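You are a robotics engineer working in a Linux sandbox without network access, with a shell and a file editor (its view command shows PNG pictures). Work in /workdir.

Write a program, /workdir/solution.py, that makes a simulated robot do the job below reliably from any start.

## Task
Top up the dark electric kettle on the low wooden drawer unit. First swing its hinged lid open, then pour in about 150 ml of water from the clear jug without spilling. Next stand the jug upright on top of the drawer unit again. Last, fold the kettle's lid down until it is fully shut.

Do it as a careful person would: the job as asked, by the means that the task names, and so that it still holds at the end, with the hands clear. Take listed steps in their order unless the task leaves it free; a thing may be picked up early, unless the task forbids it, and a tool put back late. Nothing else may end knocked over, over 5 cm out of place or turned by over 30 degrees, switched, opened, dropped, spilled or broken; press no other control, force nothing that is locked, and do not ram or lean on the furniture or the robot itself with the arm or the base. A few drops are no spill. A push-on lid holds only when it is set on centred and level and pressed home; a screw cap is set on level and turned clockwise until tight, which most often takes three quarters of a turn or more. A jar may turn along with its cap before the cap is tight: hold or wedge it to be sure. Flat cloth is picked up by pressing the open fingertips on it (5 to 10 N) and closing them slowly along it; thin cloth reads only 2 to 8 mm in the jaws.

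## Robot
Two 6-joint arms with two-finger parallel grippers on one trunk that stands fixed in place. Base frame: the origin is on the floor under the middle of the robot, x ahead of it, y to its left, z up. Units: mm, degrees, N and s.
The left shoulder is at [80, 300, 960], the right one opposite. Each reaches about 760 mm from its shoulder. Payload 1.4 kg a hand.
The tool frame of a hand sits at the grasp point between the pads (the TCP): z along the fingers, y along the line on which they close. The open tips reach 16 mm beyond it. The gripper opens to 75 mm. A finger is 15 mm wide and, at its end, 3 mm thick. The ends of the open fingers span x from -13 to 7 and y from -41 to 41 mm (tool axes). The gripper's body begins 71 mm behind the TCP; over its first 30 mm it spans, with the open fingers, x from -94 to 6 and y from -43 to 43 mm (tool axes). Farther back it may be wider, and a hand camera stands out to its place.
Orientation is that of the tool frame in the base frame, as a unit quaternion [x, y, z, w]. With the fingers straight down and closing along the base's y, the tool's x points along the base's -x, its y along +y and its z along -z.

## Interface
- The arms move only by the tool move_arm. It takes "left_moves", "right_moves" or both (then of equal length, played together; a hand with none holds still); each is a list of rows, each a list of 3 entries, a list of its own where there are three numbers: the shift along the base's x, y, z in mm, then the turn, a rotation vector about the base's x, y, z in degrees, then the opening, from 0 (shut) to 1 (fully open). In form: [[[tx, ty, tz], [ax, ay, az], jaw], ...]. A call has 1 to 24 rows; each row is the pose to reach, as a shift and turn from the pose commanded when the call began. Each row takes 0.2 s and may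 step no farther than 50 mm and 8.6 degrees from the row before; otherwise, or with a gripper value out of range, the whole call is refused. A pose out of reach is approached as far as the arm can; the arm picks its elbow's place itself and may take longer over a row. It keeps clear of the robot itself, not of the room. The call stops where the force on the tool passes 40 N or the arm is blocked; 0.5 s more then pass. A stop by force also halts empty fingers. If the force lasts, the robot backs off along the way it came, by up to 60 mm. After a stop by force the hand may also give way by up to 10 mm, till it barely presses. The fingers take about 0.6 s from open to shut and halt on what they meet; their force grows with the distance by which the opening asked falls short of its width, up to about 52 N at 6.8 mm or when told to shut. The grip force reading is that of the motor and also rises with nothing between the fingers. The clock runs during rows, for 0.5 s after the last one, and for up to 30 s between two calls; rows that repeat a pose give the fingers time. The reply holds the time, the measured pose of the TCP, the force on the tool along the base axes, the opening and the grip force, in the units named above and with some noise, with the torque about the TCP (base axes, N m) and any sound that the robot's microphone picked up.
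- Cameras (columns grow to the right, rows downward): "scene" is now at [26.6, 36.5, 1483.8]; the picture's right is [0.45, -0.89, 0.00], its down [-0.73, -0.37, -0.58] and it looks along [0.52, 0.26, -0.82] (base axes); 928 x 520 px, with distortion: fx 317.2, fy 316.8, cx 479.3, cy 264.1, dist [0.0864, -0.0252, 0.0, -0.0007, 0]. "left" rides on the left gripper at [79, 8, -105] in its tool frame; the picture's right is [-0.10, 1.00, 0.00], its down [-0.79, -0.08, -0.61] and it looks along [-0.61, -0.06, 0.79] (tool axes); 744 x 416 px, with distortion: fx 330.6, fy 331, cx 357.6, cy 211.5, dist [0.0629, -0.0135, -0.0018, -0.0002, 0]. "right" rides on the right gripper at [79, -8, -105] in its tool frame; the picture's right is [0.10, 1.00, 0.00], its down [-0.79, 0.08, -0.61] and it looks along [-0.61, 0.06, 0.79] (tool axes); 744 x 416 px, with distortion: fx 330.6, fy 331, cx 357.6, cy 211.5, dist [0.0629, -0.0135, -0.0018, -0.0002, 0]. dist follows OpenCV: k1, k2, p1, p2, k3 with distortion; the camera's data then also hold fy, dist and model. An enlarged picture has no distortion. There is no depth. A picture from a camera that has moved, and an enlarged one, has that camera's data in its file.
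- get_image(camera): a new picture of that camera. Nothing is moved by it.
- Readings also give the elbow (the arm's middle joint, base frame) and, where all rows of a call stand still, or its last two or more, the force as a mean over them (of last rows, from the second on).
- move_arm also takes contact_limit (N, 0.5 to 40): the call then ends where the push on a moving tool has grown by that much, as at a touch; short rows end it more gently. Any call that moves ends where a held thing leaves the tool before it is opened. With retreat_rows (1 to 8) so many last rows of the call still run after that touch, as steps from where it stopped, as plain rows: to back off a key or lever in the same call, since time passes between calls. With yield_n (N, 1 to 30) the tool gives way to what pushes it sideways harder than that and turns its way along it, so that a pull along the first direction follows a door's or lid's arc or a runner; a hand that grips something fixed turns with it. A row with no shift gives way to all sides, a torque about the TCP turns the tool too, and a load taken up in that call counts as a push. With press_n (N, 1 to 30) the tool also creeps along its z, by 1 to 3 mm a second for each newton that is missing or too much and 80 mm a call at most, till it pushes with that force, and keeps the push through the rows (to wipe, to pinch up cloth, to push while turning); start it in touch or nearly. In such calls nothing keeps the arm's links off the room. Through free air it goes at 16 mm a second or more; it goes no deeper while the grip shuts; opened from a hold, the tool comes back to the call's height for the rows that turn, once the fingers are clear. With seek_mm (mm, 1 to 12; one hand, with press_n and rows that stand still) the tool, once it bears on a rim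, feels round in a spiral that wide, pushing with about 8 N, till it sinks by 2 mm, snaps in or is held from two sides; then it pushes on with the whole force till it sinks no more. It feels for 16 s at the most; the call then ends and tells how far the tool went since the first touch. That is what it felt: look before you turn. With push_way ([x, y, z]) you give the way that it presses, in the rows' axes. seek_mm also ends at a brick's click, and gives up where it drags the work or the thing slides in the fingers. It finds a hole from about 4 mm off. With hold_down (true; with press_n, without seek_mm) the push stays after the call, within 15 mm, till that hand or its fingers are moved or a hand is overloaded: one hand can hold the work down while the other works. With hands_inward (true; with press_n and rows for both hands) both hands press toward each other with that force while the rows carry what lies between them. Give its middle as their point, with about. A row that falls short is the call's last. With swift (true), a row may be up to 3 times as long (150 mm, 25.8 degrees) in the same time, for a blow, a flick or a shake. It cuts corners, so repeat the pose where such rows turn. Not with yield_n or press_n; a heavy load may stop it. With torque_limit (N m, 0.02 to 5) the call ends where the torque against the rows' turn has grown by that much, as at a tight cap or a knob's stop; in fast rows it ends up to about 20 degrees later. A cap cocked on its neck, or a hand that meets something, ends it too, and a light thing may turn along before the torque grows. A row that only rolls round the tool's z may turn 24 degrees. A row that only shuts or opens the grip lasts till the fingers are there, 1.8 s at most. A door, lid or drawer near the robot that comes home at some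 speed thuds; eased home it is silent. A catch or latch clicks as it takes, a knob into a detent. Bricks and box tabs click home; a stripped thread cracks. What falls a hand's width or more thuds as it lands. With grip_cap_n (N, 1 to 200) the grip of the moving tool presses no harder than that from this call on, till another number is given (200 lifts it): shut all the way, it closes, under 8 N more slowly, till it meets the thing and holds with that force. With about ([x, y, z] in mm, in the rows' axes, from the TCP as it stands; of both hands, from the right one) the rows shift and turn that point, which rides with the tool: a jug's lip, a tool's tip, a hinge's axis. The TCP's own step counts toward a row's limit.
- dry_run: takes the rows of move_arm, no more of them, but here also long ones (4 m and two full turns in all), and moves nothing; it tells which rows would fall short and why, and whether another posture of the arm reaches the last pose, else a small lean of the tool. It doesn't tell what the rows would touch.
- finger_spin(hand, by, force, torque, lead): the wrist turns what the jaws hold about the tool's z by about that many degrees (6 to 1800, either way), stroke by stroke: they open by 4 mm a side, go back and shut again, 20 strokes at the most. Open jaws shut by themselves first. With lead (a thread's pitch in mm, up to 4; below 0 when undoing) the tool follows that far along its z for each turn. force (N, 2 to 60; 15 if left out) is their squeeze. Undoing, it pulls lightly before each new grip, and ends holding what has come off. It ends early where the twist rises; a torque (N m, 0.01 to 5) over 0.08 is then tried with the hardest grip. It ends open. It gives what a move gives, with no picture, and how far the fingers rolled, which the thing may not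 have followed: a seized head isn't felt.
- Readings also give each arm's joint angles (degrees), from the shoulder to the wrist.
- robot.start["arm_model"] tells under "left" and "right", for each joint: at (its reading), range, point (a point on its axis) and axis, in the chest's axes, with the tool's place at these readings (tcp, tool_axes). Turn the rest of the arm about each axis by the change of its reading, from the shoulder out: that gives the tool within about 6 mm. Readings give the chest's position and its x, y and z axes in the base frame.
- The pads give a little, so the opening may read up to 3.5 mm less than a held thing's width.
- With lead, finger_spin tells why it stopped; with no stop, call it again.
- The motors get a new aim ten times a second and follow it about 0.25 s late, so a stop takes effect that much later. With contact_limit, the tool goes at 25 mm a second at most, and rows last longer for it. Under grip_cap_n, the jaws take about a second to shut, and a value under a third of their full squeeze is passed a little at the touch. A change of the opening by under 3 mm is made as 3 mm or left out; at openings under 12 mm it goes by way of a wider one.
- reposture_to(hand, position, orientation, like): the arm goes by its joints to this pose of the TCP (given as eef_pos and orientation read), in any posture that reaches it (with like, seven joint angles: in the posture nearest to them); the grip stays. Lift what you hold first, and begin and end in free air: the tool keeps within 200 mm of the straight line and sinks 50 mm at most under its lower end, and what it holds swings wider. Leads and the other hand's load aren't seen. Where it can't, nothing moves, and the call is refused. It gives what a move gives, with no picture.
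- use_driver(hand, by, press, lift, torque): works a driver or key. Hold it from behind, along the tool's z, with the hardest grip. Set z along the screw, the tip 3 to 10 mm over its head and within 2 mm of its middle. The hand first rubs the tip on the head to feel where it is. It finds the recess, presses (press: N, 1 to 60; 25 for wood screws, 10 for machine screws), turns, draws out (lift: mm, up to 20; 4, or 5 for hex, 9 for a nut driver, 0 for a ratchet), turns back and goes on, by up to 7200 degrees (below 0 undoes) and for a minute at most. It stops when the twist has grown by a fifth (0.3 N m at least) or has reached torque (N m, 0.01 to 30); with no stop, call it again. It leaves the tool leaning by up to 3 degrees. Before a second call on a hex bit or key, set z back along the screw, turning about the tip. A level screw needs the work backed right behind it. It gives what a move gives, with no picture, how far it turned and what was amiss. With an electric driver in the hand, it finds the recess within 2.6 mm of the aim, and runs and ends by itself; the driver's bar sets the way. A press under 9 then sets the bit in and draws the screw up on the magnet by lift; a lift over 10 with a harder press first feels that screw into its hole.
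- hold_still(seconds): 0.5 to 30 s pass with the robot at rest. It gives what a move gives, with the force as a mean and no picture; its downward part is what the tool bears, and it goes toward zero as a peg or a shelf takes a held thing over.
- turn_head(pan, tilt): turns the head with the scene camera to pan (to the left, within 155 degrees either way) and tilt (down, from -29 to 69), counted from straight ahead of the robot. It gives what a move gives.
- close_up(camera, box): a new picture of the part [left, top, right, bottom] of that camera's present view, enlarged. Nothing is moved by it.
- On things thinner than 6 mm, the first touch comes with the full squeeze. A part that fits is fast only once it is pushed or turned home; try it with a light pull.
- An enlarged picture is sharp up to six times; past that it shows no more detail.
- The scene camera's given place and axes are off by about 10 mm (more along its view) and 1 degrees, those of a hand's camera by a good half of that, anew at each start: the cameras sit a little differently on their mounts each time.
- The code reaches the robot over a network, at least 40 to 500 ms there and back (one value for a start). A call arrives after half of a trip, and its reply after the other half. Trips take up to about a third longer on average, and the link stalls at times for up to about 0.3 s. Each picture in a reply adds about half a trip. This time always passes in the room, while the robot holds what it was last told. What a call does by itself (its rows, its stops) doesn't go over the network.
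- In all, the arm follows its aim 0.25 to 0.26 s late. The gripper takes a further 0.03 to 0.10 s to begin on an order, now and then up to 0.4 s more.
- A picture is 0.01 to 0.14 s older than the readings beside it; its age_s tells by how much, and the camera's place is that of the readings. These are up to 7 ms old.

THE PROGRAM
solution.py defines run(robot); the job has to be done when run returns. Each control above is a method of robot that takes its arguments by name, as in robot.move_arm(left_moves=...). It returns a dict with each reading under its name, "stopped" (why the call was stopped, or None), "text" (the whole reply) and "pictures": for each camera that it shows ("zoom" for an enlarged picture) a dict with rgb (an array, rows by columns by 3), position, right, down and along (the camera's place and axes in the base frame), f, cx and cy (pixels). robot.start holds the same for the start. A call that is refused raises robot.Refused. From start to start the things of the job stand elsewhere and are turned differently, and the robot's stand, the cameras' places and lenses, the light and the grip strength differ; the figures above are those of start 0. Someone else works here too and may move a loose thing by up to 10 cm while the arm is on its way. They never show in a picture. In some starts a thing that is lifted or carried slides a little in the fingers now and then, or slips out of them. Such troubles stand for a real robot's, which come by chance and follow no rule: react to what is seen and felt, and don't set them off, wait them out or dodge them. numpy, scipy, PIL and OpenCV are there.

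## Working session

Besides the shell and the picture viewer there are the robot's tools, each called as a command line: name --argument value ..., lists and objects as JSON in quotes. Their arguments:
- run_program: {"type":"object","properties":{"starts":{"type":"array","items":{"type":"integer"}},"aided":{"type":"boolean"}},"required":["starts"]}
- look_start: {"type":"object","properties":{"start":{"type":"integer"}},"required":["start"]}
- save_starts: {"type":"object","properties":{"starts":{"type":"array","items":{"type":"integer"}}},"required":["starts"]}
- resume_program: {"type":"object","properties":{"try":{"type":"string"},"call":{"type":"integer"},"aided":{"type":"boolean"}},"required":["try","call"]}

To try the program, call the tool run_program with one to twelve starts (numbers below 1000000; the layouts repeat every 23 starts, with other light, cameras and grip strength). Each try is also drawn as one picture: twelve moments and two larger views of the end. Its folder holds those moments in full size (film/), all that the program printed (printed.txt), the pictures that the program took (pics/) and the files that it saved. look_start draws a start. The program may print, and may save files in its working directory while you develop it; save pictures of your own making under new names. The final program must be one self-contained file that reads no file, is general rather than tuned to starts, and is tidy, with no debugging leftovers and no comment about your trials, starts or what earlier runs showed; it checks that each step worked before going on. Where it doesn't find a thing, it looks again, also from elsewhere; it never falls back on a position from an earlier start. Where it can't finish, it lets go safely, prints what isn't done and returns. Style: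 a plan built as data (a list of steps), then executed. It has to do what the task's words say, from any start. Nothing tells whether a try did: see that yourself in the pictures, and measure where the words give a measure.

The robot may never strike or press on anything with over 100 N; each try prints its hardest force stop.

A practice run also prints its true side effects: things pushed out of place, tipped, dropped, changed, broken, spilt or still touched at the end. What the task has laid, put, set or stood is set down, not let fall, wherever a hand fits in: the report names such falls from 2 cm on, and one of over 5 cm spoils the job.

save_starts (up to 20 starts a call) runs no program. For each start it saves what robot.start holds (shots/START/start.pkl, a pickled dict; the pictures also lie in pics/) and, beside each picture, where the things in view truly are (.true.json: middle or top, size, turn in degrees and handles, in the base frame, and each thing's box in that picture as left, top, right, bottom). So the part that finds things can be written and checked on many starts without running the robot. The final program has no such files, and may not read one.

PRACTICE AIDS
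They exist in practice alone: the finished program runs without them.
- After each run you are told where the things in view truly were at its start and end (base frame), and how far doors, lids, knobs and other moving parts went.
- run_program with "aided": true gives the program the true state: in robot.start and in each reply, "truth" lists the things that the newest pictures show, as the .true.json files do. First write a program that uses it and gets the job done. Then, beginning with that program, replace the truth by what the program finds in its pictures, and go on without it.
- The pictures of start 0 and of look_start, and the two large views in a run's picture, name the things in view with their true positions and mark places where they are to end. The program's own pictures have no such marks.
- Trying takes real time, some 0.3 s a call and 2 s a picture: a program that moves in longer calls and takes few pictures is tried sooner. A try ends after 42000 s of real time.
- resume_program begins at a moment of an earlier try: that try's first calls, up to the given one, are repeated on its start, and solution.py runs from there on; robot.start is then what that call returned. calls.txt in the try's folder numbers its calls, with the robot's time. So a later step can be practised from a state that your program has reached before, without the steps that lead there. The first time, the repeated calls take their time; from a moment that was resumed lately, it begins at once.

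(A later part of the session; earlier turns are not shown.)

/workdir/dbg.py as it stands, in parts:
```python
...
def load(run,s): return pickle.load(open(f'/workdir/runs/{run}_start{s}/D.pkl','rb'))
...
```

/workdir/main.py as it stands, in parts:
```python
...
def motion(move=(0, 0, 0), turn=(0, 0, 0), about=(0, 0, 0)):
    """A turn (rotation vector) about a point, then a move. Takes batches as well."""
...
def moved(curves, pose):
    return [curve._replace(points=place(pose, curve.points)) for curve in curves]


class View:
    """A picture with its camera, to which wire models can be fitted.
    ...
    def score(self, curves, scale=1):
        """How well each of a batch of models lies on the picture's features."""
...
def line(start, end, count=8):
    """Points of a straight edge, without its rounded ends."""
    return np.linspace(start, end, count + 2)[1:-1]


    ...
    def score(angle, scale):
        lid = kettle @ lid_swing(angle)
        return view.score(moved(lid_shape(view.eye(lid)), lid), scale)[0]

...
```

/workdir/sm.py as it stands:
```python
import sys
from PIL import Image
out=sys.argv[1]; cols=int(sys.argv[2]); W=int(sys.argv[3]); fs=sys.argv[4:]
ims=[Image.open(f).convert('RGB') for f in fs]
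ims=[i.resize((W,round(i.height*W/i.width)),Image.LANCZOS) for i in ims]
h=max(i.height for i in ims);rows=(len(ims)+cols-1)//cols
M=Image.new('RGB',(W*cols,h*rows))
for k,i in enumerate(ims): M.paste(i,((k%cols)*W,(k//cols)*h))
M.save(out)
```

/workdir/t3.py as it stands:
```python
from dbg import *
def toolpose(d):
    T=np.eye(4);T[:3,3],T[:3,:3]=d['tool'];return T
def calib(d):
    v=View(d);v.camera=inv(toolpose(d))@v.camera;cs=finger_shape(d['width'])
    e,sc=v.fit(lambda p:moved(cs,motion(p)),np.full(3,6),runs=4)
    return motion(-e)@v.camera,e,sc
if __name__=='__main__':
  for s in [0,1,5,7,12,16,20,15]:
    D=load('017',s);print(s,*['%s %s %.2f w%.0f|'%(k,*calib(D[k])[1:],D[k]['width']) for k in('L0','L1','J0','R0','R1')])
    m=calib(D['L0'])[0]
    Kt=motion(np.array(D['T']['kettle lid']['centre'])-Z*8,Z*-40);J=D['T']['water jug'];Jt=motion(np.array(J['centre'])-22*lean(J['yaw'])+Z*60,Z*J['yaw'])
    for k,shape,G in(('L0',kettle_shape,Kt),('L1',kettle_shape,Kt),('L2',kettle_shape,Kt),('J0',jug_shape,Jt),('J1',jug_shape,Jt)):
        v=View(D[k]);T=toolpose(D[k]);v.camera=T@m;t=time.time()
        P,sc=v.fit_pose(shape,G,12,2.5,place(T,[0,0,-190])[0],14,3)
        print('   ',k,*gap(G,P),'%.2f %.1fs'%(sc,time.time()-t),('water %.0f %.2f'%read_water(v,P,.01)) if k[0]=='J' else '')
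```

View /tmp/m.png

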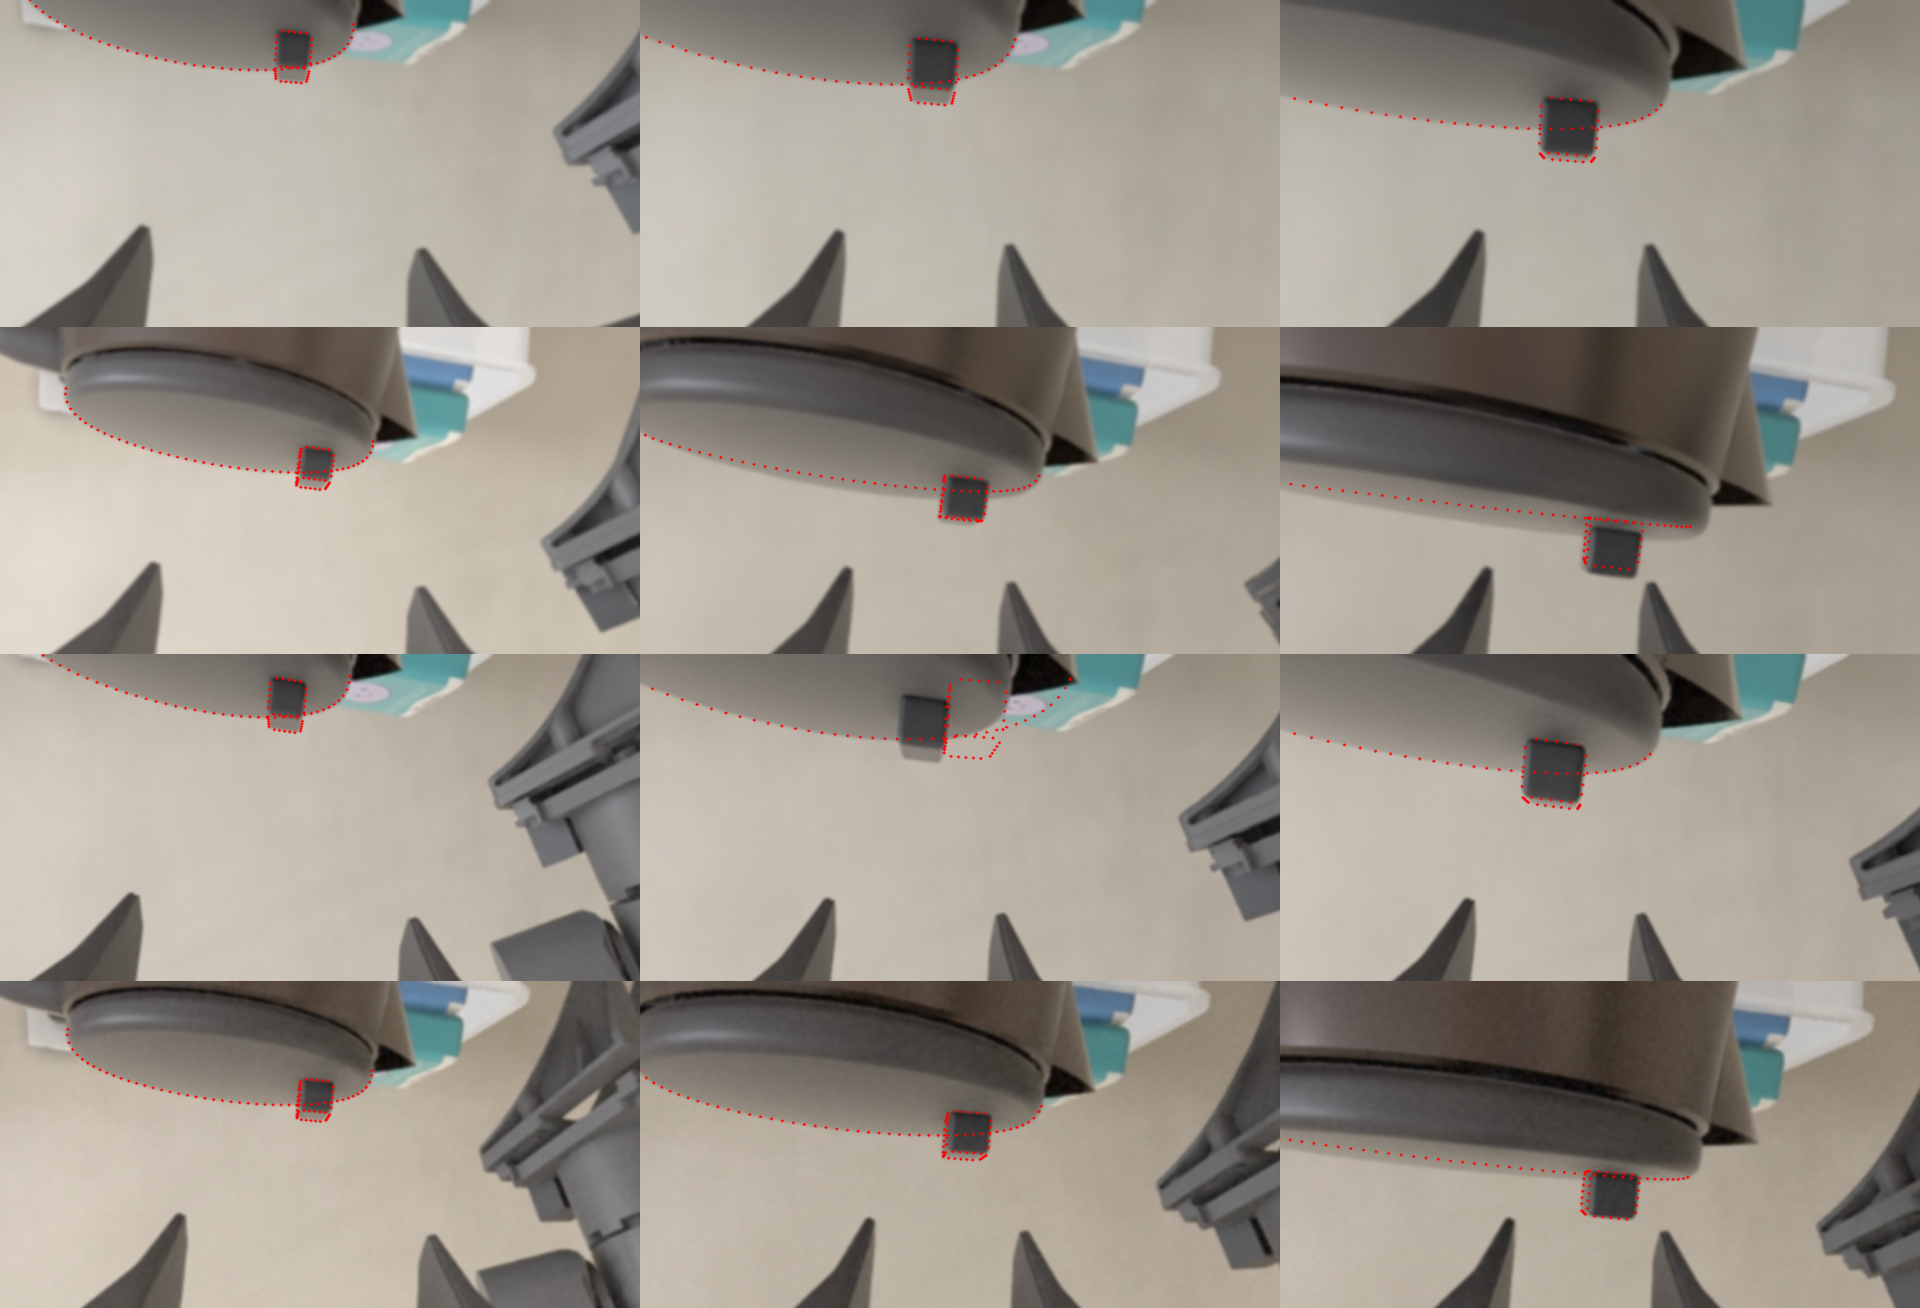

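```bash
cd /workdir && cat > t5.py <<'E'
from t3 import *
def face(a=7,b=6.4):
    c=KNOB+np.array([[a,-14.8,b],[-a,-14.8,b],[-a,-14.8,-b],[a,-14.8,-b],[a,-14.8,b]])
    return [Curve(line(p,q,6),'dark',1) for p,q in zip(c,c[1:])]
ims=[]
for s in [0,1,5,7,12,16,20,15]:
    D=load('017',s);m=calib(D['R0'])[0]
    Kt=motion(np.array(D['T']['kettle lid']['centre'])-Z*8,Z*-40)
    out=[]
    for k in('R0','R1','R2'):
        v=View(D[k]);T=toolpose(D[k]);v.camera=T@m
        g=np.arange(-30,30,.7);sh=np.array(list(product(g,[0],g)))
        sc=v.score(moved(face(),Kt@motion(sh)),2);b=sh[sc.argmax()];second=sc[norm(sh-b,axis=1)>8].max()
        P=Kt@motion(b)
        e,s2=v.fit(lambda p:moved(face(),P@motion(p)),np.array([1,5,1]),2)
        out.append('%s %s %.2f/%.2f %s %.2f|'%(k,b,sc.max(),second,b+e,s2))
    print(s,*out)
E
python t5.py
```

```text
0 R0 [ 0.8  0.  -4.1] 0.69/0.25 [ 0.9 -0.2 -4.2] 0.72| R1 [ 1.5  0.  -2.7] 0.73/0.24 [ 1.9 -2.9 -1.6] 0.74| R2 [ 2.2  0.  -2. ] 0.74/0.36 [ 2.4 -0.7 -1.9] 0.75|
1 R0 [-6.9  0.   8.5] 0.70/0.31 [-7.4  1.8  8.4] 0.67| R1 [-5.5  0.   8.5] 0.70/0.27 [-4.7 -4.8  8.9] 0.68| R2 [-5.5  0.   7.1] 0.69/0.37 [-4.8 -5.2  7.4] 0.72|
5 R0 [-2.   0.  22.5] 0.60/0.29 [-1.4 -2.9 23.2] 0.62| R1 [-5.5  0.  19.7] 0.58/0.27 [-5.5 -0.8 19.8] 0.60| R2 [-8.3  0.  17.6] 0.59/0.32 [-8.  -0.5 17.6] 0.62|
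7 R0 [-9.7  0.  24.6] 0.68/0.36 [-9.7  0.8 24.7] 0.70| R1 [-10.4   0.   21.8] 0.71/0.33 [-9.5 -3.6 21.7] 0.71| R2 [-10.4   0.   18.3] 0.69/0.37 [-9.7 -3.2 18.4] 0.72|
12 R0 [ 0.1  0.  -9. ] 0.64/0.24 [ 0.6 -7.4 -6.8] 0.67| R1 [ 2.2  0.  -6.9] 0.63/0.25 [ 2.4 -6.4 -5. ] 0.67| R2 [ 2.9  0.  -5.5] 0.60/0.33 [ 3.1 -4.3 -5.1] 0.68|
16 R0 [-2.7  0.   7.1] 0.69/0.28 [-2.7 -0.7  7.3] 0.72| R1 [-1.3  0.   5.7] 0.68/0.26 [-1.1 -2.   6. ] 0.68| R2 [-0.6  0.   5. ] 0.65/0.30 [ 0.1 -4.5  5.3] 0.70|
20 R0 [-2.  0. 19.] 0.63/0.29 [-2.2 -1.2 19.2] 0.65| R1 [-4.8  0.  16.9] 0.64/0.27 [-4.7 -2.8 17. ] 0.66| R2 [-6.2  0.  15.5] 0.62/0.32 [-6.3 -0.1 15.9] 0.68|
15 R0 [-5.5  0.  16.9] 0.66/0.27 [-5.8 -0.4 17. ] 0.70| R1 [-9.   0.  14.1] 0.64/0.25 [-8.3 -6.  15.1] 0.68| R2 [-8.3  0.  12.7] 0.65/0.33 [-7.2 -4.8 12.8] 0.74|
```

```bash
cd /workdir && ls runs/016_start0/pics | grep -v json | tr '\n' ' '; P=runs/016_start0/pics; python sm.py /tmp/m.png 3 640 $P/049_left.png $P/053_left.png $P/057_left.png $P/060_left.png $P/107_left.png $P/041_zoom.png $P/081_left.png $P/095_left.png $P/101_left.png 2>&1 | tail -1; tail -32 runs/016_start0/printed.txt | cut -c1-200
```

```text
000_left.png 000_right.png 000_scene.png 002_scene.png 003_zoom.png 041_zoom.png 049_left.png 053_left.png 057_left.png 058_zoom.png 060_left.png 061_zoom.png 064_left.png 066_left.png 067_zoom.png 069_left.png 072_left.png 073_zoom.png 075_left.png 077_left.png 078_zoom.png 081_left.png 083_left.png 084_zoom.png 086_left.png 089_left.png 090_zoom.png 092_left.png 094_left.png 095_zoom.png 098_left.png 100_left.png 101_zoom.png 103_left.png 107_left.png 117_zoom.png 118_zoom.png FileNotFoundError: [Errno 2] No such file or directory: 'runs/016_start0/pics/095_left.png'
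pop 10 t 31.5 |L 454.8 39.4 824.4 : -0.2 1.4 17.4 |R 503.6 13.2 858.9 : -1.5 -3.2 -5.7 : -0.4 0.5 0.2 w 14.5 |lid 5.6 K 549.0 -32.0 720.0 1
open 88.4 t 40.3 |L 421.5 71.1 845.6 : 2.3 -1.4 -2.2 |R 595.0 -67.7 935.2 : -9.7 -1.5 1.8 : -0.3 -0.1 -0.2 w 14.8 |lid 85.0 K 550.0 -32.0 719.0 1
clear t 47.0 |L 421.5 71.2 845.6 : 2.7 -3.0 -3.4 |R 399.4 -304.3 924.1 : 5.1 -1.6 0.0 : 0.1 0.0 0.1 w 37.7 |lid 84.8 K 550.0 -32.0 719.0 1
at t 56.9 |L 364.1 109.3 705.9 z 57.4 -1.1 -81.9 F 1.8 -2.0 -2.5 w 38.0 0.0 |J 382.0 80.0 660.0 tilt 0 yaw 54.0 {}
grip t 59.1 |L 364.1 108.3 705.9 z 57.9 -1.6 -81.5 F 1.1 -1.4 -1.0 w 4.6 52.3 |J 382.0 84.0 661.0 tilt 2 yaw 55.0 {}
lift t 64.5 |L 364.4 108.2 916.9 z 58.1 -0.3 -81.4 F -0.2 0.9 -1.9 w 4.6 51.9 |J 382.0 84.0 871.0 tilt 2 yaw 56.0 {}
over t 70.2 |L 598.8 72.6 954.5 z 70.5 -7.8 -70.5 F -6.5 3.0 -3.8 w 4.6 52.2 |J 607.0 63.0 897.0 tilt 32 yaw 2.0 {}
th 45 t 73.1 |L 596.1 66.2 942.7 z 79.0 0.5 -61.3 F 9.5 -6.1 -1.8 w 4.6 51.2 |J 612.0 66.0 884.0 tilt 43 yaw -2.0 {}
    t 76.0 |L 596.1 66.2 942.4 z 79.0 0.5 -61.3 F 6.9 -4.4 -3.5 w 4.6 52.1 |J 612.0 66.0 884.0 tilt 43 yaw -2.0 {}
th 50 t 77.8 |L 591.3 62.6 943.6 z 82.1 5.1 -56.9 F 3.4 -2.3 -2.9 w 4.6 51.8 |J 611.0 66.0 886.0 tilt 48 yaw -4.0 {}
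    t 80.7 |L 591.3 62.6 943.7 z 82.1 5.1 -56.9 F 4.2 -1.8 -2.6 w 4.6 52.0 |J 611.0 66.0 886.0 tilt 48 yaw -4.0 {}
th 54 t 82.3 |L 588.4 59.2 943.9 z 85.1 7.5 -52.0 F 8.9 -7.5 -3.2 w 4.6 51.8 |J 611.0 65.0 887.0 tilt 52 yaw -7.0 {}
    t 85.2 |L 588.3 59.2 943.4 z 85.1 7.5 -52.0 F 4.5 -3.5 -2.4 w 4.6 51.8 |J 611.0 65.0 887.0 tilt 52 yaw -7.0 {}
th 58 t 86.7 |L 584.9 55.2 946.7 z 87.2 10.7 -47.7 F -0.1 -1.0 -1.2 w 4.6 52.0 |J 610.0 63.0 893.0 tilt 56 yaw -9.0 {}
    t 89.6 |L 584.9 55.2 946.7 z 87.2 10.7 -47.7 F 1.1 -0.8 -0.9 w 4.6 52.4 |J 610.0 63.0 893.0 tilt 56 yaw -9.0 {}
th 62 t 91.1 |L 581.2 51.3 947.7 z 89.5 13.1 -42.7 F 1.9 -0.7 -0.3 w 4.6 52.1 |J 609.0 62.0 895.0 tilt 60 yaw -12.0 {}
    t 94.0 |L 581.3 51.3 947.6 z 89.5 13.1 -42.7 F 0.1 0.4 0.0 w 4.6 52.3 |J 609.0 62.0 895.0 tilt 60 yaw -12.0 {}
th 66 t 95.6 |L 576.2 49.0 947.0 z 91.1 16.0 -37.9 F -2.1 2.2 -0.4 w 4.6 51.8 |J 607.0 63.0 897.0 tilt 64 yaw -15.0 {}
    t 98.5 |L 576.2 49.0 947.1 z 91.1 16.0 -37.9 F -1.3 1.8 -0.5 w 4.6 52.3 |J 607.0 62.0 897.0 tilt 64 yaw -15.0 {}
th 70 t 100.0 |L 573.5 43.8 950.8 z 93.0 17.7 -32.2 F 0.2 0.5 -0.2 w 4.6 52.0 |J 607.0 59.0 903.0 tilt 68 yaw -18.0 {}
    t 102.9 |L 573.5 43.8 950.9 z 93.0 17.7 -32.2 F 0.6 -0.8 -1.0 w 4.6 51.4 |J 607.0 59.0 903.0 tilt 68 yaw -18.0 {}
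th 74 t 104.4 |L 569.7 40.0 953.5 z 94.4 19.9 -26.2 F -0.6 2.0 -0.1 w 4.3 51.9 |J 606.0 58.0 908.0 tilt 73 yaw -22.0 {}
    t 107.3 |L 569.7 40.0 953.6 z 94.4 19.9 -26.2 F 0.2 0.5 -0.1 w 4.3 52.0 |J 606.0 58.0 908.0 tilt 73 yaw -22.0 {}
low t 121.8 |L 363.7 109.6 720.4 z 57.4 -0.8 -81.9 F -1.7 1.1 0.6 w 3.8 51.5 |J 388.0 85.0 675.0 tilt 6 yaw 56.0 {}
down t 124.0 |L 358.5 113.2 708.9 z 55.6 0.2 -83.1 F -5.0 3.1 13.1 w 3.8 51.6 |J 381.0 89.0 664.0 tilt 4 yaw 55.0 {}
end t 129.6 |L 360.9 307.0 855.4 z 57.1 -0.9 -82.1 F -0.2 -1.7 -0.2 w 37.7 0.0 |J 385.0 90.0 660.0 tilt 0 yaw 56.0 {}
```

```bash
cd /workdir && P=runs/016_start0/pics; python sm.py /tmp/m.png 3 640 $P/049_left.png $P/053_left.png $P/057_left.png $P/060_left.png $P/107_left.png $P/041_zoom.png $P/086_left.png $P/100_left.png $P/101_zoom.png 2>&1 | tail -1
```

```text
(no output)
```

View /tmp/m.png

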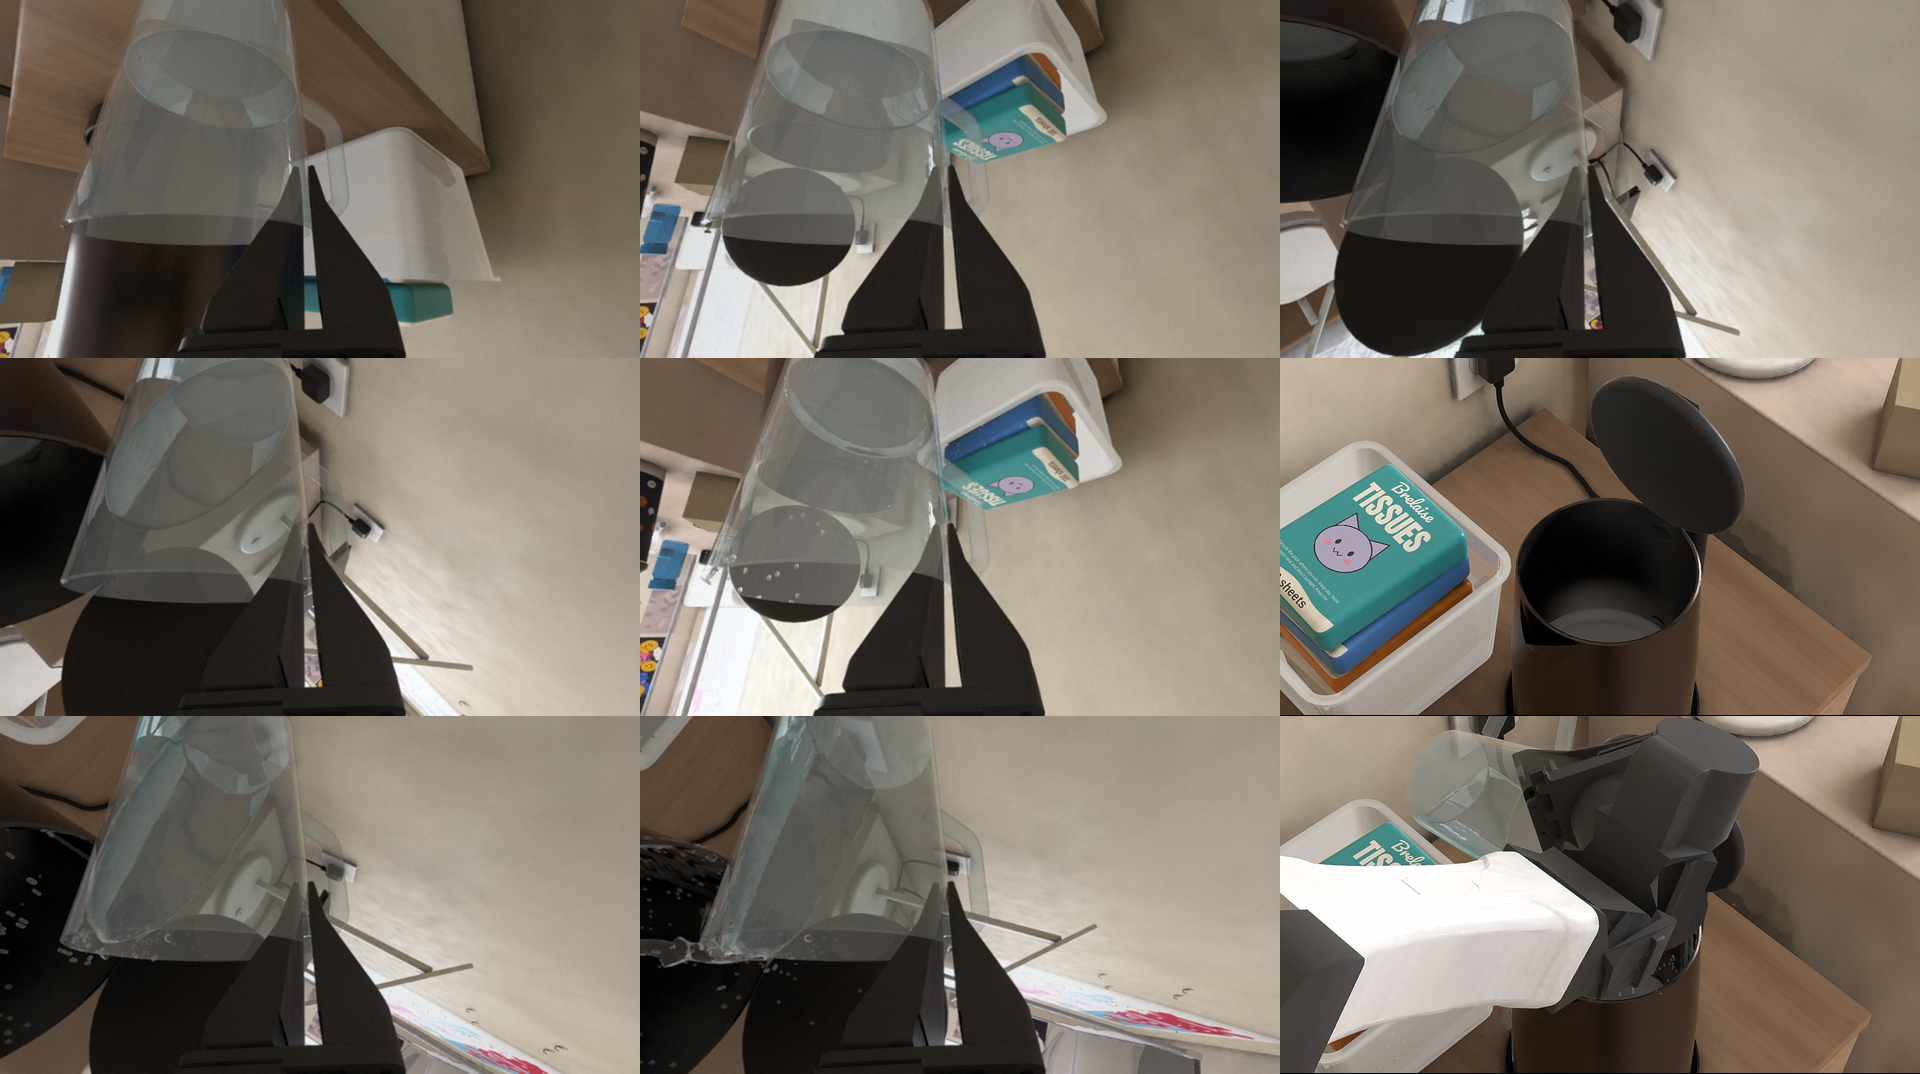

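```bash
cd /workdir && python - <<'E'
from dbg import *
D=load('017',0)
for k,v in D['T'].items():
    if 'kettle' in k or 'jug' in k or 'tub' in k or 'tiss' in k: print(k,v)
print(list(D['T']))
E
ls runs/015_start0/pics | grep -v json | tr '\n' ' '; tail -22 runs/015_start0/printed.txt | cut -c1-190; cat runs/017_start0/pics/002_scene.json | head -c 600
```

```text
kettle lid {'name': 'kettle lid', 'centre': [533.0, -17.0, 830.0], 'handles': [[501.0, 10.0, 843.0]], 'moves': 'turns', 'axis': [0.64, 0.77, 0.0], 'pivot': [584.0, -60.0, 829.0], 'now': -0.0, 'shut_open': [0.0, 85.0]}
water jug {'name': 'water jug', 'centre': [382.0, 80.0, 660.0], 'size': [142.0, 98.0, 120.0], 'yaw': 54.0, 'tilt': 0, 'foot_top_z': [600.0, 720.0]}
electric kettle {'name': 'electric kettle', 'centre': [551.0, -32.0, 719.0], 'size': [224.0, 160.0, 205.0], 'yaw': -40.0, 'tilt': 0, 'foot_top_z': [617.0, 822.0], 'handles': [[624.0, -94.0, 737.0]]}
tissue pack {'name': 'tissue pack', 'centre': [590.0, 187.0, 621.0], 'size': [110.0, 150.0, 35.0], 'yaw': -137.0, 'tilt': 0, 'foot_top_z': [604.0, 639.0]}
clear tub {'name': 'clear tub', 'centre': [598.0, 202.0, 670.0], 'size': [200.0, 200.0, 140.0], 'yaw': -135.0, 'tilt': 0, 'foot_top_z': [600.0, 740.0]}
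kettle switch {'name': 'kettle switch', 'centre': [617.0, -88.0, 639.0], 'handles': [[621.0, -91.0, 643.0]], 'moves': 'turns', 'axis': [0.64, 0.77, 0.0], 'pivot': [587.0, -63.0, 639.0], 'now': 0.0, 'shut_open': [0.0, 14.0]}
['kettle lid', 'water jug', 'electric kettle', 'pedestal top', 'tissue pack', 'cup lid', 'clear tub', 'takeaway cup', 'small card box', 'pedestal key', 'pedestal lock', 'kettle switch']
000_left.png 000_right.png 000_scene.png 002_scene.png 005_left.png 010_left.png 016_left.png 018_left.png 019_zoom.png 025_left.png 026_zoom.png 031_left.png 036_left.png 042_left.png at t 13.1 |L 363.6 108.2 701.8 z 57.7 -0.9 -81.6 F -0.3 0.3 -2.3 w 38.0 0.1 |J 382.0 80.0 660.0 tilt 0 yaw 54.0 {}
grip t 15.0 |L 365.0 107.3 702.1 z 58.1 -1.3 -81.4 F -0.3 -0.6 0.8 w 4.9 51.8 |J 383.0 85.0 661.0 tilt 1 yaw 55.0 {}
lift t 17.9 |L 353.5 115.9 753.2 z 54.6 1.4 -83.7 F 0.1 1.2 -3.8 w 4.9 51.7 |J 369.0 95.0 710.0 tilt 3 yaw 55.0 {}
[-0.1 -0.8 -0.6 -1.4 -0.1  0. ] [ 0.  -2.5 -1.7 -6.1 -0.2  1.5]
settled t 20.9 |L 363.6 109.0 761.9 z 57.2 -1.1 -82.0 F 2.4 -1.4 -5.0 w 4.9 51.8 |J 379.0 86.0 719.0 tilt 1 yaw 55.0 {}
[ 0.  -1.5 -0.2 -1.8 -0.1  0.5]
10s t 32.0 |L 363.6 109.0 761.9 z 57.2 -1.1 -82.0 F 1.4 -1.5 -4.9 w 4.9 51.5 |J 379.0 86.0 719.0 tilt 1 yaw 55.0 {}
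tilt 20 t 35.1 |L 363.6 108.6 822.5 z 54.8 27.5 -79.0 F 0.8 0.3 -5.5 w 4.9 52.4 |J 379.0 102.0 773.0 tilt 19 yaw 54.0 {}
tilt 40 t 39.2 |L 364.6 108.6 821.2 z 52.4 52.9 -66.7 F 2.4 -3.5 -3.8 w 4.9 51.3 |J 381.0 117.0 771.0 tilt 39 yaw 48.0 {}
tilt 0 t 45.8 |L 364.9 108.4 821.5 z 57.8 -1.6 -81.6 F -4.1 2.1 -2.3 w 4.9 51.9 |J 380.0 84.0 779.0 tilt 1 yaw 55.0 {}
low t 53.7 |L 363.8 110.1 711.6 z 57.2 -0.3 -82.0 F 0.9 -0.5 -5.1 w 4.3 52.3 |J 385.0 87.0 669.0 tilt 4 yaw 56.0 {}
down t 55.3 |L 358.1 113.2 704.1 z 55.6 0.9 -83.1 F -4.4 2.9 9.3 w 4.3 51.7 |J 379.0 91.0 662.0 tilt 3 yaw 56.0 {}
end t 59.0 |L 362.8 109.6 852.6 z 57.7 -0.9 -81.6 F -0.3 2.7 -4.0 w 37.4 0.1 |J 381.0 91.0 660.0 tilt 0 yaw 56.0 {}
{"position": [32.2, 0.1, 1480.5], "right": [0.0013, -1.0, 0.0], "down": [-0.8386, -0.0011, -0.5447], "along": [0.5447, 0.0007, -0.8386], "f": 317.2, "cx": 479.3, "cy": 264.1, "fy": 316.8, "dist": [0.0864, -0.0252, 0.0, -0.0007, 0], "model": "radial", "age_s": 0.018}
```

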